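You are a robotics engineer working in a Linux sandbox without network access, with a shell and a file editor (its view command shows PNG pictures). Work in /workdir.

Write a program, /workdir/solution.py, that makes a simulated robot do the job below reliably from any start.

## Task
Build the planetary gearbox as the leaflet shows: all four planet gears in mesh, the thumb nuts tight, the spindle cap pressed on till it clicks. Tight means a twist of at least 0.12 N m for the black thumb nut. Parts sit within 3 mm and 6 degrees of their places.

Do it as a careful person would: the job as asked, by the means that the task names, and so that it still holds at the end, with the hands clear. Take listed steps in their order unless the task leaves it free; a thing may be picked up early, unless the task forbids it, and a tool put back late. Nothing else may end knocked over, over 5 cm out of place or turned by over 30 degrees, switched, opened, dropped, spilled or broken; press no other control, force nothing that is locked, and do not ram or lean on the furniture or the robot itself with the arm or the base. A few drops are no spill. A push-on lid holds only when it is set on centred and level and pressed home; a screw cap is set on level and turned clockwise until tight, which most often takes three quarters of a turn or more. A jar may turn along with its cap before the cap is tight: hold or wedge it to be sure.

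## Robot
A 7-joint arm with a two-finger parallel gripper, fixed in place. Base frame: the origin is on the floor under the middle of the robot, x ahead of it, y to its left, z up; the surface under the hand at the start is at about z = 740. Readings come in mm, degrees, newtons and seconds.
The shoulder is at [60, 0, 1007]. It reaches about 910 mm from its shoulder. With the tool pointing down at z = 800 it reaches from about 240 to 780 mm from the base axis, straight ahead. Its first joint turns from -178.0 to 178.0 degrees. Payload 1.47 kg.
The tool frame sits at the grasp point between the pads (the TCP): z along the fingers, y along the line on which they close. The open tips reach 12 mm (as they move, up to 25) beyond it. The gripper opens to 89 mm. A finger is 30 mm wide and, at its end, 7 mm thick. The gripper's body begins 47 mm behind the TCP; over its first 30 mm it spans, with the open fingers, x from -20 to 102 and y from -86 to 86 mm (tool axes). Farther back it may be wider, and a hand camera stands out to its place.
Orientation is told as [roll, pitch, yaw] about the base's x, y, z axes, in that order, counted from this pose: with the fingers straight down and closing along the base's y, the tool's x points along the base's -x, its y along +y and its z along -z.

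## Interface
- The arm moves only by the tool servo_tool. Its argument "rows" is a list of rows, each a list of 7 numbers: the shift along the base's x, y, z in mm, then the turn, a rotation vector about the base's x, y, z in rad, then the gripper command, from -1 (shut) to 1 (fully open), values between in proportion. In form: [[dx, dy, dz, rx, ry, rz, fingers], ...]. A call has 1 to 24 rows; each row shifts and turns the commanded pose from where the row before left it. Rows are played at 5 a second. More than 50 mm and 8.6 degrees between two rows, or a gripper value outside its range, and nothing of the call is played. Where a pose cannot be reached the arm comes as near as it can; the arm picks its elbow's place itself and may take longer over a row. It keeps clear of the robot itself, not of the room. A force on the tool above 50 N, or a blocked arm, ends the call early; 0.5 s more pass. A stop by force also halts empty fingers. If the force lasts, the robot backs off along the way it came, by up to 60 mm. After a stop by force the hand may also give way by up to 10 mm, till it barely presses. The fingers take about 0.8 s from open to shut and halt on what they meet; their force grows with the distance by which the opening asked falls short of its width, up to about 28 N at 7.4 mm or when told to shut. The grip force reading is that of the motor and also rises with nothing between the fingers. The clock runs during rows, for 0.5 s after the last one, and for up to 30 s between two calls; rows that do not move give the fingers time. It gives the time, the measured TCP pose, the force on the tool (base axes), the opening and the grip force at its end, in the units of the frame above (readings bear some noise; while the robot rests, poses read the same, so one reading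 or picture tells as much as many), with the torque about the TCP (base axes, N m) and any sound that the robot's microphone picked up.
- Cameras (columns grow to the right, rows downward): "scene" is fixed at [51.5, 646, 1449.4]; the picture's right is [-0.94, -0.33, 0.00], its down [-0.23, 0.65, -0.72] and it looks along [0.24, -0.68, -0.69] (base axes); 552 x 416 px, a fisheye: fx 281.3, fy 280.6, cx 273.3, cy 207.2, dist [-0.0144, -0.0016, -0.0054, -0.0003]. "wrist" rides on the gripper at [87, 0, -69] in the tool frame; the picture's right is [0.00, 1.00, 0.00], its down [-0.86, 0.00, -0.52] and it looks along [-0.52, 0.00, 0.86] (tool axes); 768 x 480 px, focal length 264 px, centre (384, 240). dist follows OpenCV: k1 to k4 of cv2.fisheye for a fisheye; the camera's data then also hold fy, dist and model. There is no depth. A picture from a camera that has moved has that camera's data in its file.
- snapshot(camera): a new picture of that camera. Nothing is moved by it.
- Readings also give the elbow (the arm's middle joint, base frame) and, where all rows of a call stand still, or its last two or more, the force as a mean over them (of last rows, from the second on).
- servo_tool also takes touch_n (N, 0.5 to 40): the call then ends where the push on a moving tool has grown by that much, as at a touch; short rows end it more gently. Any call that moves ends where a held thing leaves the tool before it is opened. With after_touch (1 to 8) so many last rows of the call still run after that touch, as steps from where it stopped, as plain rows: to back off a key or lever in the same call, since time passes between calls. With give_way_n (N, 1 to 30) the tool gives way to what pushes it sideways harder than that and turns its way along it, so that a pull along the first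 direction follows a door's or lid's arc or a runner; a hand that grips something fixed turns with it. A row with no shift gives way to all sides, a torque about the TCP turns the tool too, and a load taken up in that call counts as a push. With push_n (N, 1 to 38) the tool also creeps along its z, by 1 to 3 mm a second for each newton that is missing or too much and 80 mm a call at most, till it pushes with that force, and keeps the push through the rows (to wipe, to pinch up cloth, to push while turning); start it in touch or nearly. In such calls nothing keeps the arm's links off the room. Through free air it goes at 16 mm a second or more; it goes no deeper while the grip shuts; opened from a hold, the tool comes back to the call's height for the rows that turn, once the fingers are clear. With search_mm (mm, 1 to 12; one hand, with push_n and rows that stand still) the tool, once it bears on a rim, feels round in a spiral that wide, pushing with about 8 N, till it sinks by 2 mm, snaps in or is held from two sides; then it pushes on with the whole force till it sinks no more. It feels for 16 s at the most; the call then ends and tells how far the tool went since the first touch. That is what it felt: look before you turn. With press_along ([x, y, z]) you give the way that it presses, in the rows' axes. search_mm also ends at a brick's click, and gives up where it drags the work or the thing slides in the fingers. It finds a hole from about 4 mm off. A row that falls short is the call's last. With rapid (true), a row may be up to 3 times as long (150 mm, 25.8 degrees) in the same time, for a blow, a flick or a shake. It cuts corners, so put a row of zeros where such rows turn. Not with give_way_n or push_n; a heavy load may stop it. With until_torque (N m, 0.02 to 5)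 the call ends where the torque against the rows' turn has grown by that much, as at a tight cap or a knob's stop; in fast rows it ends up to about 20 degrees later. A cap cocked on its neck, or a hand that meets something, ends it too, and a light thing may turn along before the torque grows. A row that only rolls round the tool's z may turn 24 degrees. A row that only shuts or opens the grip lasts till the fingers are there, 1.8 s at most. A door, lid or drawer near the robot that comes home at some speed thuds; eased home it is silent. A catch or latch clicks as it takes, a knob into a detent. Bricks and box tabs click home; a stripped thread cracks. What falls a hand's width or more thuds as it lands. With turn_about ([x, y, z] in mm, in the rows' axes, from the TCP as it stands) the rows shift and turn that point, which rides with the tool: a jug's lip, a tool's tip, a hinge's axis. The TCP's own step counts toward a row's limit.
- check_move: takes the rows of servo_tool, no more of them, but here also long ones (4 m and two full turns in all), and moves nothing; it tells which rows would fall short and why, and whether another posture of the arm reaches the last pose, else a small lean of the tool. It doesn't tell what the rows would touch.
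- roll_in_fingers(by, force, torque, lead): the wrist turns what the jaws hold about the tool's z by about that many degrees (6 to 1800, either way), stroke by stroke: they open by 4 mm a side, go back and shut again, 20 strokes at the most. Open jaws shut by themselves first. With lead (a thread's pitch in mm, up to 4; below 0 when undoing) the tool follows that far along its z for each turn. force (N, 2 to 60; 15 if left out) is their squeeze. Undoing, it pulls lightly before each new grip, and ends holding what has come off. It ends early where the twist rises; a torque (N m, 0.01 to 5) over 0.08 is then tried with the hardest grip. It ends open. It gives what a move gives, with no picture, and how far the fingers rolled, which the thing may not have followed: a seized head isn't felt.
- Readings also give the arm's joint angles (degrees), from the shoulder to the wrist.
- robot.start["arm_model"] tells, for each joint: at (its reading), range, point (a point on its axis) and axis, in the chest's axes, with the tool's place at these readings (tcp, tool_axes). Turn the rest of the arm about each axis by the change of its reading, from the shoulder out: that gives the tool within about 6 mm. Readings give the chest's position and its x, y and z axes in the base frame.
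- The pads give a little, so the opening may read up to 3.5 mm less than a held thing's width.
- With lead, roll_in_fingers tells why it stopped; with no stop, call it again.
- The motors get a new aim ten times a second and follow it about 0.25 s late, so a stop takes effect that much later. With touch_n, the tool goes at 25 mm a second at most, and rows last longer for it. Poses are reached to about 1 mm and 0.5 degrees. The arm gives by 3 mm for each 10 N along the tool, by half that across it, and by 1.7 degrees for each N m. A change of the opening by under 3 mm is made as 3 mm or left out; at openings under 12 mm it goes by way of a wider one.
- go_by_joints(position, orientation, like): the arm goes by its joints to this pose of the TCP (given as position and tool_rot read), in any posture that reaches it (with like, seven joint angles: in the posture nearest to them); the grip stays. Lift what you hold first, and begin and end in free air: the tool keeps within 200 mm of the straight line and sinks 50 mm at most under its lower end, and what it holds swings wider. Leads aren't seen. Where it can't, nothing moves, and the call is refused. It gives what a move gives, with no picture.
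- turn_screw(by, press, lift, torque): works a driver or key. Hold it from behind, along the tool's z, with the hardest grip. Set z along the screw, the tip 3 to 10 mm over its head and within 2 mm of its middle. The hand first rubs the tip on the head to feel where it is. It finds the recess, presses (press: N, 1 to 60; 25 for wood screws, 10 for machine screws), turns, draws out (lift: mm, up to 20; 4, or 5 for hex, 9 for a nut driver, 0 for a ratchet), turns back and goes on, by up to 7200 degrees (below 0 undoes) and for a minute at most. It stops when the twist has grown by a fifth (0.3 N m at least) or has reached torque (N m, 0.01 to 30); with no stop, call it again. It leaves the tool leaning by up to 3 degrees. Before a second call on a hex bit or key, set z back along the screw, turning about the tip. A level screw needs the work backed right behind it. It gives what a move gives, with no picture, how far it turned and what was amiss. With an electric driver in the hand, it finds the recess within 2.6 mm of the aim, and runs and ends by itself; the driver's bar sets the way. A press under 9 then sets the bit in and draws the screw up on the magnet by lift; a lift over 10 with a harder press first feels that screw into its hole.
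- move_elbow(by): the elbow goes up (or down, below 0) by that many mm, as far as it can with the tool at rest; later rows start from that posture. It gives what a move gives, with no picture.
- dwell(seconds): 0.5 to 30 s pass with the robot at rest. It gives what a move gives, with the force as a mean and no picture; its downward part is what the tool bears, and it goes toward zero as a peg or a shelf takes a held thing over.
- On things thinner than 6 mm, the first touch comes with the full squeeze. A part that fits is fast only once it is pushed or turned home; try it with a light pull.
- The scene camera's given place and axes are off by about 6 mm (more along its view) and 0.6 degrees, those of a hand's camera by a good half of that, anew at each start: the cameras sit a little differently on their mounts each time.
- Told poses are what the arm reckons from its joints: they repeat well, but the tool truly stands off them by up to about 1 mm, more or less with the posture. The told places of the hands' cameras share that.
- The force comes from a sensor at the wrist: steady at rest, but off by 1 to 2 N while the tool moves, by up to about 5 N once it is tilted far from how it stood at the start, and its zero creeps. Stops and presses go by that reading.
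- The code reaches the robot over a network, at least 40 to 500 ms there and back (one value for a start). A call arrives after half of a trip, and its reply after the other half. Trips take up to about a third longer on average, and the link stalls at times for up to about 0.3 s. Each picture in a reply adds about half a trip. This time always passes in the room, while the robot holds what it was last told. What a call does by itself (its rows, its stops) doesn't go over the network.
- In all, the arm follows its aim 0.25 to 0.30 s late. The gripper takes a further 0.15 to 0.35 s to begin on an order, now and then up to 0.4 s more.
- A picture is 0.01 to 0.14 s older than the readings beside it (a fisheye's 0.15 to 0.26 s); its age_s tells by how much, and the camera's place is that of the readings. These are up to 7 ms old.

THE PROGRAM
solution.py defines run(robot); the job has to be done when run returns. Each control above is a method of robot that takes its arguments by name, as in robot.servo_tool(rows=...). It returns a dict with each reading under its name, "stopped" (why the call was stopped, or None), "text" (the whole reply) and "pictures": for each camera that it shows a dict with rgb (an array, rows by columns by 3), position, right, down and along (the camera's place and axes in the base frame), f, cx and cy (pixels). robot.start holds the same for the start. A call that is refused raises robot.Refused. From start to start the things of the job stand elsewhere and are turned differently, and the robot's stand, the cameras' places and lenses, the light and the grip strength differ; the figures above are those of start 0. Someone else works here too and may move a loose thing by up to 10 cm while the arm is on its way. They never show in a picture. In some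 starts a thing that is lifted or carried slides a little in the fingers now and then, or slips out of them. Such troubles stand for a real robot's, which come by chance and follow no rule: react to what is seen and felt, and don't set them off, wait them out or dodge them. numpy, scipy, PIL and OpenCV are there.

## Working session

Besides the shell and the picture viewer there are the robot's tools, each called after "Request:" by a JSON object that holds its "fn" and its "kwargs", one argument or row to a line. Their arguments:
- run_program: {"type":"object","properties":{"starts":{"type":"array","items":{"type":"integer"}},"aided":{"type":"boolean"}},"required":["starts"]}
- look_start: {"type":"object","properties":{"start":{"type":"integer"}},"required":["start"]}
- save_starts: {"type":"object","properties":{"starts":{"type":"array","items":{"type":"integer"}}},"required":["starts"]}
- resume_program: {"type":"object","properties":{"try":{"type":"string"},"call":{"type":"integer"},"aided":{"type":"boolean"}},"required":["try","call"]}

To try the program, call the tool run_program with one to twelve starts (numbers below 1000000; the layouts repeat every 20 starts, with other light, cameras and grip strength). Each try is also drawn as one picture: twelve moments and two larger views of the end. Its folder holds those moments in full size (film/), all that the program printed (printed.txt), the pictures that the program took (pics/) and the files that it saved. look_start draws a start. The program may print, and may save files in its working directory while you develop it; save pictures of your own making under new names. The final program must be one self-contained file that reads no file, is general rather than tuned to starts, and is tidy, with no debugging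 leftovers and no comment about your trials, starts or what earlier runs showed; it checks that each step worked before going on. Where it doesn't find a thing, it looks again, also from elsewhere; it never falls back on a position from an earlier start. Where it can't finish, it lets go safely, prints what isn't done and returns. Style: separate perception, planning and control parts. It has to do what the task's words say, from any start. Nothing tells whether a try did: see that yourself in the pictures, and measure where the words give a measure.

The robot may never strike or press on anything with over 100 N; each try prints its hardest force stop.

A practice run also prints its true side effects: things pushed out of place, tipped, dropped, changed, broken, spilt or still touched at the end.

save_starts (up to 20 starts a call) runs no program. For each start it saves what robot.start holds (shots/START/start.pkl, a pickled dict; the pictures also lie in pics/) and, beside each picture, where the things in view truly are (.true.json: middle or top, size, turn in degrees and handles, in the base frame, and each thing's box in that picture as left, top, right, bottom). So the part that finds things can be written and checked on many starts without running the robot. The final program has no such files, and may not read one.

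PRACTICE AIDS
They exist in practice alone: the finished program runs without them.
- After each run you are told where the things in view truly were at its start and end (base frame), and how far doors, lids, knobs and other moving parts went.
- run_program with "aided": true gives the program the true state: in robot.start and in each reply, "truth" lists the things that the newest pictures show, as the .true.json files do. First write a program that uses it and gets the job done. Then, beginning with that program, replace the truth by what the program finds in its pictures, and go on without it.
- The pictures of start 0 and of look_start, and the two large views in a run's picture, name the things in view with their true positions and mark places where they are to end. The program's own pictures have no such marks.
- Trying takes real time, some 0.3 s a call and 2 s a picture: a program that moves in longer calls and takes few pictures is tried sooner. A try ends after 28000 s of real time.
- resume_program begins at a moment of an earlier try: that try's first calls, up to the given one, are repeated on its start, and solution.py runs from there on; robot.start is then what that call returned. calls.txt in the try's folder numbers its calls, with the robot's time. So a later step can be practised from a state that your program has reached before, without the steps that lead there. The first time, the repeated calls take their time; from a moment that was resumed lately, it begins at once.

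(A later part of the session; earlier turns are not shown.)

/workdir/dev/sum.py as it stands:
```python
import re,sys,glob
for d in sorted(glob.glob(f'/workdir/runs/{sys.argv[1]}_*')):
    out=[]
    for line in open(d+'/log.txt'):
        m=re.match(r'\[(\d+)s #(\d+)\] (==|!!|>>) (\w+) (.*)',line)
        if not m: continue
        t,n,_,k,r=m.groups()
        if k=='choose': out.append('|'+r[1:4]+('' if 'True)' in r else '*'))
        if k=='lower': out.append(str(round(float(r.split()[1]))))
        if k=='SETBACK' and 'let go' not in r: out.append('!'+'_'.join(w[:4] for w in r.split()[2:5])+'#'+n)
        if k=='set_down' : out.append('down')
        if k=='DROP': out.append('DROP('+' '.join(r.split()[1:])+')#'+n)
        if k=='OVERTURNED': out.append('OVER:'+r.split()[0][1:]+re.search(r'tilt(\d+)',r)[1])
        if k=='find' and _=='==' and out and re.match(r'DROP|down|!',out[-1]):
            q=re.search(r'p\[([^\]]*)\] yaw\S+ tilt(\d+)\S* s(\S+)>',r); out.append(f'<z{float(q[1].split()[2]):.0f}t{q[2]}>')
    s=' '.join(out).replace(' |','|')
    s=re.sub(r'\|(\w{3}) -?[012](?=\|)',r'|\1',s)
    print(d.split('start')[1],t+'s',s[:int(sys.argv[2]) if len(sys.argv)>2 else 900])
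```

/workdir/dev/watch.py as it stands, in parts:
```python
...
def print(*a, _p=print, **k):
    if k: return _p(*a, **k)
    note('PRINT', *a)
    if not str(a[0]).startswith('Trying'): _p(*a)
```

```bash
cd /workdir && python dev/sum.py 024 900 | grep -o "^[0-9]* \||cra.*" | tr -d '\n' | sed 's/\([0-9][0-9][0-9]\) |cra/\n\1 |cra/g' | cut -c1-160; echo; for s in 135 136 138 143; do echo "--- $s"; awk '/choose \(crank/{f=1} f' runs/025_start$s/log.txt | grep -E "check_held|check_built|SETBACK|seen|choose|== lower" | awk '/== lower/{printf "L%s ",$6; next}{print}' | cut -c1-210 | head -24; done
```

```text
120 |cra 8 6 -1|cap 2
121 |cra 7 -1|cap 2
122 |cra 8 8 8 8 7 -1|cap 2
123 |cra 8 6 -1|cap 2
124 |cra|cap 2
125 |cra 8 -1|cap 2
126 |cra|cap 1
127 |cra 7 7 7 7 7 7 7 7 7 7 7 7 7 7 7 7 7 7 7 7 7 7 7 7 7 7 7 7 7 7 7 7 !coul_not_be#579 down <z749t0>|cra 7 7 7 8 7 8 7 7 7 7 7 7 7 7 7 7 8 8 7 7 7 8 7 7 7 7 
128 |cra 8 8 8 8 8 8 -1|cap 2129 
130 |cra !slip_out_of#485 <z749t0>|cra|cap 1131 

--- 135
[882s #472] == choose (crank) -> (<crank p[594.83 192.73 748.16] yaw141.0 tilt0.1 s0.72>, <grip w26 c0.0 lean0 p[ 0.   0.  26.2]>, True)  cpu0.9
[888s #474] == seen crank [ 0.6 -0.3  0.1] [-0.1 -0.1  0.1] s0.67
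[894s #479] == check_held  -> True p[ 0.3 -0.1 26.2] axis[-0.3 -0.1] yaw0.3 s0.59 cpu0.1
[900s #482] == check_held  -> True p[ 0.4 -0.1 26.1] axis[-0.3 -0. ] yaw0.3 s0.58 cpu0.1
[900s #482] == check_built  -> True [('base', [367.9, 258.1], -3.1, 0.73), ('carrier', [368.8, 258.1], 1.8, 0.67), ('sun', [368.0, 258.5], -1.9, 0.44)] cpu0.2
L7.27 L6.97 L6.67 L6.57 L6.37 L6.67 L6.37 L6.77 L6.57 L6.37 L6.17 L6.17 L6.17 L6.17 L6.37 L6.17 [948s #517] == check_held  -> False p[ 0.9 -0.2 24.2] axis[-0.3  0.8] yaw3.6 s0.59 cpu0.1
[948s #517] == check_built  -> True [('base', [368.1, 257.8], -3.1, 0.73), ('carrier', [369.2, 257.9], -0.0, 0.6), ('sun', [368.4, 258.1], -4.2, 0.44)] cpu0.3
[948s #517] !! SETBACK the crank could not be lined up with its place
[972s #532] == check_built  -> True [('base', [368.8, 257.0], -3.2, 0.73), ('carrier', [369.1, 257.8], -0.6, 0.73), ('sun', [369.1, 257.7], -2.0, 0.77)] cpu0.1
[972s #532] == choose (crank) -> (<crank p[559.84 149.95 748.99] yaw-61.1 tilt0.2 s0.75>, <grip w26 c0.0 lean0 p[ 0.   0.  26.2]>, True)  cpu0.5
[977s #534] == seen crank [ 0.  -0.1 -0.1] [ 0.2  0.1 -0.1] s0.64
[984s #539] == check_held  -> True p[-0.  -0.1 26.2] axis[-0.1  0. ] yaw-0.8 s0.63 cpu0.0
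[988s #541] == check_held  -> True p[-0.  -0.1 26.2] axis[-0.1  0.2] yaw-0.8 s0.60 cpu0.1
[988s #541] == check_built  -> True [('base', [368.0, 257.9], -3.1, 0.73), ('carrier', [368.3, 258.6], -0.9, 0.56), ('sun', [368.5, 258.4], -3.8, 0.55)] cpu0.3
L8.07 L-0.63 [995s #546] == seen crank [ 0.1 -0.2  0.5] [-0.1 -0.1 -0.2] s0.55
[997s #548] == seen crank [0.1 0.1 0.3] [-0.   0.1 -0.5] s0.56
[1001s #551] == check_built  -> True [('base', [368.1, 258.1], -3.2, 0.73), ('carrier', [368.5, 258.8], -0.9, 0.56), ('sun', [368.7, 258.6], -3.8, 0.55)] cpu0.1
[1001s #551] == seen crank [ 0.5  0.3 -0.4] [-1.3  1.5 -1.3] s0.64
[1001s #551] == choose (cap) -> (<cap p[585.86 -23.09 749.34] yaw-2.5 tilt0.1 s0.74>, <grip w18 c0.0 lean0 p[ 0.   0.  29.2]>, True)  cpu0.7
[1005s #553] == seen cap [-0.3 -0.1 -0. ] [ 0.   0.  -0.9] s0.70
[1011s #558] == check_held  -> True p[-0.2  0.1 29. ] axis[0.1 0.1] yaw0.0 s0.63 cpu0.0
[1020s #561] == check_held  -> True p[-0.2  0.  29. ] axis[0.1 0.1] yaw0.0 s0.59 cpu0.0
[1020s #561] == check_built  -> True [('base', [368.0, 257.9], -3.1, 0.73), ('carrier', [368.3, 258.6], -0.9, 0.56), ('sun', [368.5, 258.4], -3.8, 0.55)] cpu0.0
L1.68 
--- 136
[796s #455] == choose (crank) -> (<crank p[644.02 215.25 748.45] yaw62.2 tilt0.2 s0.74>, <grip w26 c0.0 lean0 p[ 0.   0.  26.2]>, True)  cpu0.7
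[799s #457] == seen crank [ 0.4 -0.4 -0.2] [-0. -0.  0.] s0.65
[805s #462] == check_held  -> True p[-0.3 -0.5 26.3] axis[-0.7 -0.1] yaw0.9 s0.56 cpu0.1
[810s #464] == check_held  -> True p[-0.2 -0.2 26.2] axis[-0.6 -0.2] yaw0.5 s0.52 cpu0.1
[810s #464] == check_built  -> True [('base', [523.4, 373.5], 129.7, 0.74), ('carrier', [522.9, 374.0], 10.1, 0.56), ('sun', [523.4, 373.8], 0.4, 0.7)] cpu0.3
L7.48 L7.48 L7.48 L7.48 L7.38 L7.58 L7.58 L7.68 L6.88 L7.48 L7.18 L7.58 L7.48 L7.28 L-1.23 [853s #495] == seen crank [ 0.1  0.2 -0. ] [0.3 0.4 0.1] s0.45
[856s #498] == check_built  -> True [('base', [523.4, 373.4], 129.7, 0.74), ('carrier', [523.0, 373.9], 10.1, 0.56), ('sun', [523.4, 373.7], 0.4, 0.7)] cpu0.1
[856s #498] == seen crank [-0.7  0.5 -1.5] [-1.3  0.   0.8] s0.55
[856s #498] == choose (cap) -> (<cap p[692.    81.55 749.41] yaw-5.4 tilt0.1 s0.72>, <grip w18 c0.0 lean0 p[ 0.   0.  29.2]>, True)  cpu1.1
[864s #501] == seen cap [-0.1 -0.1 -0. ] [-0.   0.  -0.9] s0.61
[870s #506] == check_held  -> True p[-0.  -0.2 29.3] axis[ 0. -0.] yaw15.0 s0.56 cpu0.0
[878s #509] == check_held  -> True p[-0.1 -0.1 29.2] axis[0.1 0.1] yaw15.0 s0.54 cpu0.0
[878s #509] == check_built  -> True [('base', [521.5, 375.3], 129.7, 0.74), ('carrier', [521.0, 375.9], 10.1, 0.56), ('sun', [521.5, 375.6], 0.4, 0.7)] cpu0.1
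L10.29 [883s #514] == check_held  -> True p[-0.1 -0.2 29.1] axis[0.2 0.1] yaw15.0 s0.51 cpu0.0
[883s #514] == check_built  -> True [('base', [521.6, 375.0], 129.7, 0.74), ('carrier', [521.1, 375.5], 10.1, 0.56), ('sun', [521.6, 375.3], 0.4, 0.7)] cpu0.1
L1.70 
--- 138
[717s #412] == choose (crank) -> (<crank p[659.97 195.62 749.42] yaw118.7 tilt0.2 s0.76>, <grip w26 c0.0 lean0 p[ 0.   0.  26.2]>, True)  cpu0.5
[722s #414] == seen crank [ 0.1  0.6 -0.3] [-0.2  0.  -0.1] s0.69
[727s #419] == check_held  -> True p[-0.   0.1 26.4] axis[-0.3 -0.1] yaw0.4 s0.60 cpu0.1
[733s #421] == check_held  -> True p[ 0.   0.2 26.4] axis[-0.4 -0.1] yaw0.1 s0.58 cpu0.1
[733s #421] == check_built  -> True [('base', [493.4, 293.8], -4.5, 0.75), ('carrier', [493.7, 294.1], 1.9, 0.61), ('sun', [493.4, 294.3], -2.6, 0.48)] cpu0.3
L7.44 L7.44 L7.54 L7.54 L-1.06 [748s #432] == seen crank [-0.   0.1 -0. ] [-0.2 -0.2 -0.3] s0.55
[750s #434] == seen crank [-0.2  0.  -0. ] [ 0.   0.1 -0.3] s0.55
[753s #437] == check_built  -> True [('base', [493.4, 293.9], -4.3, 0.75), ('carrier', [493.7, 294.2], 1.9, 0.61), ('sun', [493.5, 294.4], -2.6, 0.48)] cpu0.1
[753s #437] == seen crank [ 0.7  0.  -1. ] [-1.7  1.4 -1. ] s0.65
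[753s #437] == choose (cap) -> (<cap p[664.8   10.94 749.47] yaw-0.0 tilt0.1 s0.75>, <grip w18 c0.0 lean0 p[ 0.   0.  29.2]>, True)  cpu0.7
[757s #439] == seen cap [ 0.5  0.4 -0. ] [-0.   0.  -0.8] s0.69
[763s #444] == check_held  -> True p[ 0.1  0.3 29.3] axis[-0.1  0. ] yaw-0.0 s0.60 cpu0.0
[770s #447] == check_held  -> True p[ 0.1  0.3 29.3] axis[0. 0.] yaw-0.0 s0.63 cpu0.0
[770s #447] == check_built  -> True [('base', [493.8, 293.9], -4.5, 0.75), ('carrier', [494.1, 294.2], 1.9, 0.61), ('sun', [493.8, 294.3], -2.6, 0.48)] cpu0.0
L1.29 
--- 143
[967s #486] == choose (crank) -> (<crank p[612.2  344.   749.09] yaw-76.8 tilt0.3 s0.71>, <grip w26 c0.0 lean0 p[ 0.   0.  26.2]>, True)  cpu0.7
[976s #489] == seen crank [ 0.1 -0.2 -0.3] [ 0.3 -0.1 -0.7] s0.56
[982s #494] == check_held  -> True p[ 0.1 -0.2 26.4] axis[-0.2 -0.1] yaw-0.6 s0.54 cpu0.1
[987s #496] == check_held  -> True p[ 0.2 -0.2 26.4] axis[-0.3 -0. ] yaw-0.9 s0.53 cpu0.1
[987s #496] == check_built  -> True [('base', [460.4, 387.0], -51.8, 0.7), ('carrier', [461.0, 387.3], 4.5, 0.49), ('sun', [460.4, 387.2], -0.6, 0.47)] cpu0.3
L7.41 L7.11 L7.31 L7.21 L6.91 L7.11 L6.61 L7.11 L7.01 L-1.79 [1020s #517] == seen crank [ 0.3 -0.7  1.4] [-0.2 -0.8 -1.2] s0.42
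[1022s #519] == check_held  -> True p[-0.  -0.3 26.1] axis[-0.8  0.2] yaw1.0 s0.50 cpu0.1
[1022s #519] !! SETBACK the crank tipped in the fingers
[1050s #535] == check_built  -> True [('base', [460.4, 386.4], -51.9, 0.7), ('carrier', [461.0, 386.5], -0.2, 0.57), ('sun', [460.7, 386.4], -2.6, 0.63)] cpu0.2
[1050s #535] == choose (crank) -> (<crank p[312.27 538.3  748.95] yaw149.6 tilt0.8 s0.71>, <grip w26 c0.0 lean0 p[ 0.   0.  26.2]>, True)  cpu0.7
[1055s #537] == seen crank [-0.1 -0.  -0.3] [ 0.1 -0.1  0.3] s0.69
[1062s #542] == check_held  -> True p[-0.  -0.  26.5] axis[0.6 0.4] yaw179.9 s0.62 cpu0.0
[1069s #545] == check_held  -> True p[-0.  -0.1 26.5] axis[0.4 0.3] yaw179.7 s0.54 cpu0.1
[1069s #545] == check_built  -> True [('base', [461.3, 385.5], -51.9, 0.7), ('carrier', [461.5, 386.1], -1.1, 0.61), ('sun', [460.9, 386.1], -1.8, 0.56)] cpu0.3
L6.88 L-1.22 [1077s #550] == seen crank [ 0.1 -0.4 -0.5] [-0.6  0.1 -0.3] s0.53
[1079s #552] == seen crank [ 0.5 -0.6 -0.9] [-1.4 -0.5 -0.4] s0.53
[1083s #555] == check_built  -> True [('base', [461.5, 385.4], -51.9, 0.7), ('carrier', [461.7, 386.0], -1.1, 0.61), ('sun', [461.1, 386.0], -1.8, 0.56)] cpu0.1
[1083s #555] == seen crank [-0.1  0.4 -0.9] [ 0.3  1.3 -0.5] s0.65
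[1083s #555] == choose (cap) -> (<cap p[612.18 157.14 749.32] yaw-9.3 tilt0.2 s0.69>, <grip w18 c0.0 lean0 p[ 0.   0.  29.2]>, True)  cpu0.9
[1091s #558] == seen cap [-0.1  0.1 -0. ] [-0.   0.   0.7] s0.58
[1098s #563] == check_held  -> True p[ 0.  -0.1 29.3] axis[0.2 0. ] yaw30.0 s0.59 cpu0.0
[1105s #566] == check_held  -> True p[ 0.  -0.1 29.3] axis[-0. -0.] yaw30.0 s0.42 cpu0.2
[1105s #566] == check_built  -> True [('base', [461.2, 385.6], -51.8, 0.7), ('carrier', [461.3, 386.2], -1.1, 0.61), ('sun', [460.7, 386.2], -1.8, 0.56)] cpu0.1
L0.75 
```

```bash
cd /workdir; grep -l "search_mm" runs/*/log.txt | tr '\n' ' '; echo; grep -h "search_mm" runs/0[12]*/log.txt | sed 's/.*q \[[^]]*\]//' | cut -c1-170 | sort | uniq -c | sort -rn | head -20
```

```text
runs/006_start25/log.txt runs/006_start5/log.txt runs/007_start5/log.txt runs/015_start45/log.txt runs/017_start94/log.txt runs/023_start109/log.txt runs/023_start110/log.txt runs/024_start127/log.txt 
      1  {'the tool went since the first touch': [0.9, 2.3, -0.9]}  
      1  {'the tool went since the first touch': [0.5, 2.1, -1.4]}  
      1  {'the tool went since the first touch': [0.4, -1.4, -1.0]}  
      1  {'the tool went since the first touch': [0.3, 1.3, -1.1]}  
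      1  {'the tool went since the first touch': [0.1, 1.1, -0.8]}  
      1  {'the tool went since the first touch': [0.0, 3.4, -8.6], 'stopped in row 3': 'it sank and bears again, or is held from two sides; the commanded pose is now the measured
      1  {'the tool went since the first touch': [-3.7, 6.3, -0.1]}  
      1  {'the tool went since the first touch': [-3.4, -2.0, -0.5], 'stopped in row 3': 'it sank and bears again, or is held from two sides; the commanded pose is now the measur
      1  {'the tool went since the first touch': [-3.4, -1.2, -0.3], 'stopped in row 3': 'it sank and bears again, or is held from two sides; the commanded pose is now the measur
      1  {'the tool went since the first touch': [-3.3, -2.0, -0.5], 'stopped in row 3': 'it sank and bears again, or is held from two sides; the commanded pose is now the measur
      1  {'the tool went since the first touch': [-2.9, -3.5, -0.5], 'stopped in row 3': 'it sank and bears again, or is held from two sides; the commanded pose is now the measur
      1  {'the tool went since the first touch': [-2.8, -3.3, -0.6], 'stopped in row 3': 'it sank and bears again, or is held from two sides; the commanded pose is now the measur
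      1  {'the tool went since the first touch': [-2.5, 2.7, -0.9]}  
      1  {'the tool went since the first touch': [-2.5, -2.1, -0.4], 'stopped in row 3': 'it sank and bears again, or is held from two sides; the commanded pose is now the measur
      1  {'the tool went since the first touch': [-1.6, -0.3, -4.4], 'stopped in row 3': 'it sank and bears again, or is held from two sides; the commanded pose is now the measur
      1  {'the tool went since the first touch': [-1.3, 2.3, 0.0]}  
      1  {'the tool went since the first touch': [-1.2, 0.6, -6.4], 'stopped in row 3': 'it sank and bears again, or is held from two sides; the commanded pose is now the measure
      1  {'the tool went since the first touch': [-0.8, -3.8, -0.2], 'stopped in row 3': 'it sank and bears again, or is held from two sides; the commanded pose is now the measur
      1  {'the tool went since the first touch': [-0.7, 1.2, -1.2]}  
```

```bash
cd /workdir && cat > tmp/t48.py <<'EOF'
import re,sys
for s in sys.argv[1:]:
    t=open(f'runs/{s}/log.txt').read(); rot=None; kind=None; out=[]; held=None
    print(s,[l[l.index('array'):][:110] for l in t.splitlines() if '== find_base' in l])
    for l in t.splitlines():
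        m=re.search(r'-> \[([^\]]*)\] \[([^\]]*)\] F.* q \[([^\]]*)\]',l)
        if m: z=float(m[1].split(',')[2]); q=int(m[3].split(',')[6])
        m=re.search(r'== choose \((\w+)',l)
        if m: kind=m[1]
        m=re.search(r'#(\d+)\] == check_held',l)
        if m: held=m[1]
        m=re.search(r"#(\d+)\] == check_built +-> True \[\('base', \[([^\]]*)\], (\S+), (\S+?)\)",l)
        if m: out.append(f"{kind[:3]}{'H' if held==m[1] else ' '} q{q} z{z:.0f} {m[2]} s{m[4]}")
    for i in range(0,len(out),3): print('   '.join(f'{o:42}' for o in out[i:i+3]))
EOF
python tmp/t48.py 025_start136 025_start135 025_start143
```

```text
025_start136 ['array([ 0.03, -5.13,  0.08]), array([-0.46, -0.22, -0.07])) cpu7.9']
beaH q14 z851 521.1, 373.7 s0.74             bea  q13 z864 521.4, 373.5 s0.74             carH q14 z848 521.6, 373.4 s0.74          
car  q13 z865 521.4, 373.5 s0.74             rinH q11 z863 522.0, 374.3 s0.74             rin  q11 z866 521.8, 374.0 s0.74          
sunH q13 z870 521.3, 373.4 s0.74             sun  q12 z866 521.4, 373.7 s0.74             plaH q14 z865 521.2, 373.2 s0.74          
pla  q13 z865 521.0, 373.3 s0.74             plaH q-54 z865 522.7, 373.1 s0.74            pla  q-54 z865 522.8, 373.4 s0.74         
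plaH q11 z865 522.1, 373.9 s0.74             pla  q10 z865 521.7, 373.9 s0.74             plaH q76 z865 521.1, 375.1 s0.74          
pla  q76 z865 521.1, 375.1 s0.74             braH q10 z857 521.6, 374.2 s0.74             bra  q10 z865 521.7, 373.9 s0.74          
nutH q-113 z844 523.3, 375.0 s0.74           nutH q-120 z842 522.7, 374.6 s0.74           nutH q-110 z843 523.4, 373.7 s0.74        
nut  q3 z850 522.1, 374.4 s0.74              craH q-76 z852 523.4, 373.5 s0.74            cra  q-75 z864 523.4, 373.4 s0.74         
capH q77 z865 521.5, 375.3 s0.74             capH q77 z866 521.6, 375.0 s0.74          
025_start135 ['array([ 0.58, -1.79,  1.98]), array([0.1 , 0.12, 0.42])) cpu7.6']
beaH q10 z851 369.3, 256.7 s0.73             bea  q9 z865 369.3, 256.6 s0.73              carH q11 z847 369.1, 256.6 s0.73          
car  q10 z865 369.2, 256.7 s0.73             rinH q6 z863 369.6, 256.9 s0.73              rin  q6 z864 369.6, 256.8 s0.73           
sunH q39 z871 368.6, 256.7 s0.73             sun  q39 z865 368.5, 256.8 s0.73             plaH q-46 z866 369.5, 255.8 s0.73         
pla  q-45 z865 369.4, 255.9 s0.73            plaH q41 z865 369.3, 256.6 s0.73             pla  q41 z866 369.4, 256.7 s0.73          
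plaH q-50 z865 369.4, 256.6 s0.73            pla  q-50 z865 369.8, 256.6 s0.73            plaH q39 z864 368.6, 256.5 s0.73          
pla  q38 z865 368.7, 256.4 s0.73             braH q20 z857 369.6, 256.2 s0.73             bra  q20 z866 369.6, 256.6 s0.73          
nutH q-134 z843 370.2, 256.2 s0.73           nutH q-136 z843 371.5, 256.7 s0.73           nutH q-129 z843 369.1, 257.9 s0.73        
nut  q5 z850 368.9, 257.0 s0.73              craH q41 z851 367.9, 258.1 s0.73             craH q43 z851 368.1, 257.8 s0.73          
cra  q4 z850 368.8, 257.0 s0.73              craH q44 z852 368.0, 257.9 s0.73             cra  q42 z863 368.1, 258.1 s0.73          
capH q26 z866 368.0, 257.9 s0.73          
025_start143 ['array([ 1.96, -2.25, -1.55]), array([-0.07, -0.01, -0.38])) cpu7.0']
beaH q24 z850 459.7, 385.7 s0.7              bea  q22 z865 459.6, 385.8 s0.7              carH q24 z848 459.6, 385.6 s0.7           
car  q22 z866 459.7, 385.9 s0.7              rinH q-38 z863 460.2, 386.4 s0.7             rin  q-40 z864 460.5, 386.0 s0.7          
sunH q22 z870 459.6, 385.9 s0.7              sun  q21 z866 459.8, 385.6 s0.7              plaH q-43 z866 461.0, 385.0 s0.7          
pla  q-43 z865 461.0, 385.3 s0.7             plaH q-6 z867 460.1, 386.2 s0.7              pla  q-7 z866 460.4, 386.2 s0.7           
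plaH q-83 z866 460.1, 386.0 s0.7             pla  q-84 z866 460.4, 385.9 s0.7             plaH q-14 z865 459.3, 385.3 s0.7          
pla  q-15 z865 459.5, 385.5 s0.7             braH q-72 z856 460.1, 385.9 s0.7             bra  q-72 z865 460.2, 386.0 s0.7          
nutH q-140 z842 460.5, 386.1 s0.7            nutH q-150 z843 462.0, 386.3 s0.7            nutH q-145 z843 461.8, 386.6 s0.7         
nut  q-18 z850 460.8, 386.1 s0.7             craH q64 z852 460.4, 387.0 s0.7              cra  q-30 z850 460.4, 386.4 s0.7          
craH q-100 z853 461.3, 385.5 s0.7            cra  q-102 z863 461.5, 385.4 s0.7            capH q-88 z867 461.2, 385.6 s0.7          
```

```bash
cd /workdir && cat > tmp/t49.py <<'EOF'
import re,sys,glob,numpy as np
for r in sorted(sum([glob.glob(f'runs/{x}_start*') for x in sys.argv[1:]],[])):
    t=open(r+'/log.txt').read(); kind=None; seq=[]; 
    for l in t.splitlines():
        m=re.search(r'== choose \((\w+)',l)
        if m: kind=m[1]
        if '== check_built' in l: seq=[]
        m=re.search(r"servo_tool \{(.*?)\} -> \[([^\]]*)\] \[([^\]]*)\] F \[([^\]]*)\] T \[([^\]]*)\]",l)
        if m: p=np.array(m[2].split(','),float); yaw=float(m[3].split(',')[2]); F=m[4]; T=m[5]
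        m=re.search(r'== lower +-> (\S+)',l)
        if m and kind=='crank':
            seq.append((p,yaw,float(m[1])))
            if float(m[1])<2:
                d=p-seq[0][0]; a=np.radians(yaw+180); x=np.array([np.cos(a),np.sin(a)]); y=np.array([x[1],-x[0]])
                print(r[5:],len(seq),f'dx {d[:2]@x:.1f} dy {d[:2]@y:.1f} dyaw {yaw-seq[0][1]:.1f} first {seq[0][2]} F {F} T {T}')
EOF
python tmp/t49.py 017 024 025; grep -n "choose (crank" -A60 runs/025_start136/log.txt | grep touch_n | sed 's/ q \[.*//' | cut -c1-200 | head -18
```

```text
017_start80 3 dx 1.2 dy 1.4 dyaw 0.2 first 7.68 F -1.9, -0.7, 5.5 T -0.1, 0.0, -0.01
017_start81 1 dx 0.0 dy 0.0 dyaw 0.0 first -0.25 F 0.3, 0.7, -0.2 T -0.07, 0.06, 0.01
017_start82 2 dx 0.8 dy 0.1 dyaw 0.0 first 7.24 F -1.1, -0.7, 3.3 T -0.1, -0.02, -0.01
017_start83 2 dx -0.3 dy 0.5 dyaw -0.3 first 7.34 F -0.4, -0.1, 1.2 T 0.04, -0.01, 0.01
017_start86 1 dx 0.0 dy 0.0 dyaw 0.0 first -0.64 F -1.1, -0.6, 5.9 T 0.07, 0.05, 0.0
017_start92 17 dx -1.5 dy 0.6 dyaw -0.4 first 6.28 F -0.6, -0.2, 3.3 T 0.03, 0.17, 0.01
017_start95 2 dx 0.9 dy 0.1 dyaw 0.0 first 8.43 F -1.4, -0.7, 8.8 T -0.22, 0.1, 0.0
017_start97 2 dx -0.5 dy -0.5 dyaw 0.2 first 6.8 F -1.5, -1.3, 6.3 T 0.01, 0.14, 0.01
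024_start120 3 dx 1.0 dy -0.1 dyaw 5.0 first 7.97 F -1.8, -0.1, 7.9 T -0.15, -0.02, 0.0
024_start121 2 dx -1.5 dy -0.7 dyaw 0.0 first 6.74 F -1.4, -1.1, 2.6 T 0.1, -0.18, 0.0
024_start122 6 dx 0.5 dy -0.0 dyaw -0.1 first 7.76 F 0.5, 0.2, 0.8 T 0.0, 0.07, 0.0
024_start123 3 dx 0.9 dy 0.3 dyaw 0.5 first 8.49 F -1.1, 0.4, 6.7 T -0.08, 0.04, 0.01
024_start124 1 dx 0.0 dy 0.0 dyaw 0.0 first -0.73 F -0.6, -1.5, 1.8 T 0.19, -0.03, 0.0
024_start125 2 dx -0.6 dy -0.0 dyaw -0.5 first 7.84 F -1.5, -1.4, 6.1 T 0.02, -0.05, 0.0
024_start126 1 dx 0.0 dy 0.0 dyaw 0.0 first -0.89 F 0.7, -0.4, 1.8 T 0.04, 0.1, 0.0
024_start127 3 dx 0.3 dy 0.7 dyaw 4.9 first 7.08 F -0.2, 2.7, 8.0 T -0.29, 0.17, -0.04
024_start128 7 dx 0.5 dy -0.3 dyaw -0.5 first 8.06 F -0.1, 0.7, 6.7 T -0.05, 0.16, -0.01
024_start130 1 dx 0.0 dy 0.0 dyaw 0.0 first -0.57 F 0.6, -0.3, 1.4 T 0.05, 0.09, -0.03
025_start132 2 dx 0.3 dy 0.3 dyaw 0.1 first 7.66 F -1.3, 1.2, 7.2 T -0.06, -0.2, 0.01
025_start133 2 dx 1.0 dy -0.2 dyaw -0.5 first 7.99 F -1.4, -1.0, 6.3 T 0.05, 0.19, -0.03
025_start134 2 dx 1.0 dy 0.4 dyaw 0.0 first 7.43 F -1.1, -0.2, 5.8 T -0.08, -0.04, 0.01
025_start135 2 dx 0.7 dy 0.6 dyaw 0.0 first 8.07 F -0.1, -1.4, 7.7 T 0.04, 0.1, 0.01
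025_start136 15 dx 2.3 dy -0.8 dyaw -0.1 first 7.48 F -0.4, -0.7, 4.5 T -0.05, 0.02, 0.02
025_start137 2 dx -0.2 dy 0.1 dyaw -0.1 first 8.26 F -3.2, -0.9, 9.3 T -0.02, -0.05, 0.02
025_start138 5 dx 0.2 dy 0.5 dyaw 0.0 first 7.44 F -1.7, -0.6, 5.8 T 0.01, 0.0, 0.01
025_start139 2 dx -0.2 dy 0.8 dyaw 0.0 first 7.94 F 0.4, -0.2, 2.7 T -0.03, 0.12, 0.02
025_start140 2 dx 0.0 dy -0.8 dyaw 0.0 first 7.92 F -0.7, -0.1, 5.5 T -0.03, 0.02, 0.0
025_start141 1 dx 0.0 dy 0.0 dyaw 0.0 first -0.99 F -0.1, 0.0, 4.6 T -0.06, 0.09, 0.01
025_start142 2 dx 0.7 dy -1.0 dyaw -0.5 first 7.45 F -2.1, -1.6, 10.1 T -0.04, 0.08, 0.0
025_start143 10 dx 1.6 dy 1.0 dyaw -0.5 first 7.41 F -0.3, -0.1, 4.4 T -0.01, 0.0, 0.0
025_start143 2 dx -0.1 dy 0.0 dyaw 0.0 first 6.88 F -1.3, -1.2, 5.9 T -0.02, 0.01, -0.01
628-[802s #459]    servo_tool {'touch_n': 5, 'n': 7, 'd': [-0.1, -0.0, -25.0]} -> [644.7, 215.5, 774.5] [0.0, -0.3, -117.9] F [0.1, 0.3, 0.0] T [-0.06, 0.01, 0.01] w 35.2 0.0
638-[813s #466]    servo_tool {'touch_n': 6, 'n': 7, 'd': [0.0, 0.0, -16.0]} -> [524.1, 374.1, 830.7] [-0.2, -0.5, -49.5] F [-0.1, 0.3, 0.7] T [-0.07, 0.0, 0.02] w 25.6 27.7
641-[816s #468]    servo_tool {'touch_n': 13, 'n': 8, 'd': [0.0, 0.0, -13.0]} -> [523.8, 374.6, 830.7] [-0.2, -0.5, -49.5] F [0.3, 0.2, 0.3] T [-0.04, 0.02, 0.01] w 25.6 28.1
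644-[819s #470]    servo_tool {'touch_n': 8, 'n': 8, 'd': [0.0, 0.0, -13.0]} -> [522.9, 374.4, 830.7] [-0.3, -0.7, -44.3] F [0.1, 0.4, 0.5] T [-0.07, 0.0, 0.0] w 25.6 28.3
647-[822s #472]    servo_tool {'touch_n': 8, 'n': 8, 'd': [0.0, 0.0, -13.0]} -> [523.0, 373.8, 830.7] [-0.3, -0.8, -54.2] F [-0.3, -0.1, 0.8] T [-0.02, -0.03, 0.0] w 25.6 27.3
650-[824s #474]    servo_tool {'touch_n': 8, 'n': 8, 'd': [0.0, 0.0, -13.0]} -> [524.2, 374.4, 830.6] [-0.1, -0.6, -49.6] F [0.2, -0.1, 1.2] T [-0.04, 0.02, 0.0] w 25.6 28.0
653-[827s #476]    servo_tool {'touch_n': 8, 'n': 8, 'd': [0.0, 0.0, -12.9]} -> [522.4, 373.5, 830.8] [-0.1, -0.6, -49.6] F [0.1, -0.1, 1.0] T [-0.04, 0.01, 0.0] w 25.6 27.7
656-[830s #478]    servo_tool {'touch_n': 8, 'n': 8, 'd': [0.0, 0.0, -13.1]} -> [523.7, 375.4, 830.8] [-0.1, -0.6, -49.6] F [0.0, 0.3, 0.5] T [-0.06, 0.02, 0.0] w 25.6 27.8
659-[833s #480]    servo_tool {'touch_n': 8, 'n': 8, 'd': [0.0, 0.0, -13.1]} -> [522.8, 373.4, 830.9] [-0.1, -0.6, -49.1] F [0.2, -0.1, 0.9] T [-0.04, 0.03, 0.0] w 25.6 27.7
662-[836s #482]    servo_tool {'touch_n': 8, 'n': 8, 'd': [0.0, 0.0, -13.2]} -> [522.7, 374.8, 830.1] [-0.2, -0.6, -49.6] F [0.2, 0.3, -0.2] T [-0.06, 0.02, 0.0] w 25.6 28.2
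665-[838s #484]    servo_tool {'touch_n': 8, 'n': 8, 'd': [0.0, 0.0, -12.4]} -> [524.4, 373.6, 830.7] [-0.1, -0.6, -49.6] F [-0.1, 0.0, 0.6] T [-0.04, 0.0, 0.0] w 25.6 28.4
668-[841s #486]    servo_tool {'touch_n': 8, 'n': 8, 'd': [0.0, 0.0, -13.0]} -> [524.5, 373.9, 830.4] [-0.4, -0.5, -49.1] F [0.1, 0.4, 0.8] T [-0.08, 0.04, 0.01] w 25.6 27.8
671-[844s #488]    servo_tool {'touch_n': 8, 'n': 8, 'd': [0.0, 0.0, -12.7]} -> [521.7, 374.4, 830.8] [-0.3, -0.6, -49.6] F [0.1, 0.1, 0.7] T [-0.07, 0.02, 0.01] w 25.6 27.9
674-[847s #490]    servo_tool {'touch_n': 8, 'n': 8, 'd': [0.0, 0.0, -13.1]} -> [524.2, 375.3, 830.7] [-0.1, -0.6, -49.6] F [0.0, 0.0, 0.5] T [-0.03, 0.02, 0.01] w 25.6 28.0
677-[850s #492]    servo_tool {'touch_n': 8, 'n': 8, 'd': [0.0, 0.0, -13.0]} -> [522.7, 372.6, 830.5] [-0.1, -0.6, -49.1] F [0.3, 0.1, 0.4] T [-0.02, 0.01, 0.01] w 25.6 28.0
680-[853s #494]    servo_tool {'touch_n': 8, 'n': 8, 'd': [0.0, 0.0, -12.8]} -> [522.0, 375.3, 822.0] [0.1, -0.6, -49.6] F [-0.4, -0.7, 4.5] T [-0.05, 0.02, 0.02] w 25.6 27.6
```

```bash
cd /workdir && tail -8 runs/025_start138/calls.txt | cut -c1-150; cat > solution.py <<'EOF'
def run(robot):
    def cap():
        r = robot.snapshot(camera="wrist")
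        return [t['centre'] for t in r.get('truth', []) if 'cap' in t['name']]
    def go(dz, n, **k):
        r = robot.servo_tool(rows=[[0, 0, dz / n, 0, 0, 0, -1]] * n + [[0, 0, 0, 0, 0, 0, -1]], **k)
        print(r['position'][2], r['ft_force'][2], r.get('heard'))
    print(robot.start['position'], cap())
    for f in (15, 25, 35):
        go(-24, 12, touch_n=f); go(12, 3); print(f, cap())
EOF
```

```text
452 777.4 s servo_tool
453 780.4 s servo_tool
454 781.6 s servo_tool
455 783.1 s servo_tool
456 784.1 s servo_tool
457 785.9 s servo_tool
458 787.5 s servo_tool
459 788.7 s go_by_joints
```

Request:
{"fn": "resume_program", "kwargs": {
  "try": "025_start138",
  "call": 454,
  "aided": true
}}

```text
start 138: the program ran to its end; ended at 795 s after 10 calls; force stops 0; side effects: gb cap is still touched; picture: runs/026_start138/film.png
truly, at the start (base frame, mm): gearbox base middle [493.0, 295.0, 778.0], turned -5.0 degrees; thrust bearing middle [303.0, 327.0, 759.0], turned -47.0 degrees; planet carrier middle [337.0, 467.0, 761.0], turned -65.0 degrees; ring gear middle [263.0, 571.0, 768.0], turned 101.0 degrees; sun gear middle [273.0, 369.0, 770.0], turned 36.0 degrees; planet gear middle [126.0, 476.0, 757.0], turned 98.0 degrees; planet gear middle [215.0, 420.0, 760.0], turned -47.0 degrees; planet gear middle [514.0, 111.0, 760.0], turned 161.0 degrees; planet gear middle [549.0, 46.0, 760.0], turned 77.0 degrees; top bracket middle [724.0, 95.0, 753.0], turned -45.0 degrees; gearbox crank middle [654.0, 207.0, 765.0], turned 118.0 degrees; black thumb nut middle [588.0, 178.0, 756.0], turned 23.0 degrees; black thumb nut middle [584.0, 85.0, 756.0], turned 97.0 degrees; black thumb nut middle [612.0, 21.0, 756.0], turned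 -45.0 degrees; spindle cap middle [665.0, 11.0, 756.0], turned -45.0 degrees; cover board middle [651.0, 99.0, 744.0], turned -45.0 degrees
truly, at the end (base frame, mm): gearbox base middle [494.0, 294.0, 778.0], turned -5.0 degrees; planet carrier middle [494.0, 294.0, 769.0], turned -94.0 degrees; ring gear middle [487.0, 290.0, 769.0], turned 116.0 degrees; sun gear middle [494.0, 294.0, 784.0], turned -4.0 degrees; planet gear middle [492.0, 270.0, 774.0], turned 101.0 degrees; planet gear middle [470.0, 296.0, 774.0], turned -109.0 degrees; planet gear middle [518.0, 292.0, 774.0], turned 131.0 degrees; planet gear middle [496.0, 318.0, 774.0], turned 161.0 degrees; top bracket middle [495.0, 307.0, 793.0], turned -4.0 degrees; gearbox crank middle [507.0, 293.0, 813.0], turned -5.0 degrees; black thumb nut middle [498.0, 348.0, 803.0], turned -34.0 degrees; black thumb nut middle [445.0, 271.0, 803.0], turned 63.0 degrees; black thumb nut middle [538.0, 263.0, 803.0], turned -102.0 degrees; spindle cap middle [494.0, 294.0, 815.0], turned -35.0 degrees; gearbox leaflet middle [586.0, 540.0, 873.0], turned -45.0 degrees; cover board middle [651.0, 99.0, 744.0], turned -45.0 degrees
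[493.8, 294.2, 857.1] [[494.0, 294.0, 815.0]]
847.3 1.9 None
858.7 -0.2 None
15 [[494.0, 294.0, 815.0]]
847.1 1.0 None
858.3 -0.3 None
25 [[494.0, 294.0, 815.0]]
846.7 21.9 None
847.0 2.5 None
35 [[494.0, 294.0, 815.0]]
```

```bash
cd /workdir; cat > solution.py <<'EOF'
def run(robot):
    def parts():
        r = robot.snapshot(camera="wrist")
        return [(t['name'][-5:], t['centre'], t.get('tilt')) for t in r.get('truth', []) if 'cap' in t['name'] or 'base' in t['name']]
    def go(dz, n, g, **k):
        r = robot.servo_tool(rows=[[0, 0, dz / n, 0, 0, 0, g]] * n + [[0, 0, 0, 0, 0, 0, g]] * 2, **k)
        print(r['position'][2], r['ft_force'][2], r['grip_width'], r.get('heard'))
    go(0, 1, -0.4); go(-19, 5, -0.4, touch_n=5); go(0, 1, -1)
    for _ in range(4):
        go(1.5, 1, -1)
    print(parts())
    go(-5, 3, -1); go(0, 1, -0.4); go(40, 3, -0.4); print(parts())
EOF
```

```text
(no output)
```

Request:
{"fn": "resume_program", "kwargs": {
  "try": "025_start138",
  "call": 454,
  "aided": true
}}

```text
start 138: the program ran to its end; ended at 797 s after 12 calls; force stops 0; side effects: none; picture: runs/027_start138/film.png
truly, at the start (base frame, mm): gearbox base middle [493.0, 295.0, 778.0], turned -5.0 degrees; thrust bearing middle [303.0, 327.0, 759.0], turned -47.0 degrees; planet carrier middle [337.0, 467.0, 761.0], turned -65.0 degrees; ring gear middle [263.0, 571.0, 768.0], turned 101.0 degrees; sun gear middle [273.0, 369.0, 770.0], turned 36.0 degrees; planet gear middle [126.0, 476.0, 757.0], turned 98.0 degrees; planet gear middle [215.0, 420.0, 760.0], turned -47.0 degrees; planet gear middle [514.0, 111.0, 760.0], turned 161.0 degrees; planet gear middle [549.0, 46.0, 760.0], turned 77.0 degrees; top bracket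 middle [724.0, 95.0, 753.0], turned -45.0 degrees; gearbox crank middle [654.0, 207.0, 765.0], turned 118.0 degrees; black thumb nut middle [588.0, 178.0, 756.0], turned 23.0 degrees; black thumb nut middle [584.0, 85.0, 756.0], turned 97.0 degrees; black thumb nut middle [612.0, 21.0, 756.0], turned -45.0 degrees; spindle cap middle [665.0, 11.0, 756.0], turned -45.0 degrees; cover board middle [651.0, 99.0, 744.0], turned -45.0 degrees
truly, at the end (base frame, mm): gearbox base middle [494.0, 294.0, 778.0], turned -4.0 degrees; planet carrier middle [494.0, 294.0, 769.0], turned -93.0 degrees; ring gear middle [486.0, 290.0, 769.0], turned 116.0 degrees; sun gear middle [494.0, 294.0, 784.0], turned -4.0 degrees; planet gear middle [492.0, 270.0, 774.0], turned 102.0 degrees; planet gear middle [470.0, 295.0, 774.0], turned -109.0 degrees; planet gear middle [518.0, 292.0, 774.0], turned 131.0 degrees; planet gear middle [495.0, 318.0, 774.0], turned 161.0 degrees; top bracket middle [495.0, 307.0, 793.0], turned -4.0 degrees; gearbox crank middle [507.0, 293.0, 813.0], turned -5.0 degrees; black thumb nut middle [498.0, 348.0, 803.0], turned -34.0 degrees; black thumb nut middle [445.0, 270.0, 803.0], turned 64.0 degrees; black thumb nut middle [539.0, 264.0, 803.0], turned -102.0 degrees; spindle cap middle [494.0, 294.0, 815.0], turned -34.0 degrees; gearbox leaflet middle [586.0, 540.0, 873.0], turned -45.0 degrees; cover board middle [651.0, 99.0, 744.0], turned -45.0 degrees
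857.1 -0.2 26.8 None
838.1 -0.2 26.8 None
838.1 -0.1 18.0 None
838.1 -2.7 18.0 None
838.1 -7.3 18.0 None
838.1 -10.7 18.0 None
839.4 -13.5 18.0 None
[(' base', [494.0, 293.0, 779.0], 0), ('e cap', [494.0, 293.0, 816.0], 1)]
838.1 -0.6 18.0 None
838.9 0.0 26.8 None
878.8 -0.2 26.8 None
[(' base', [494.0, 294.0, 778.0], 0), ('e cap', [494.0, 294.0, 815.0], 0)]
```

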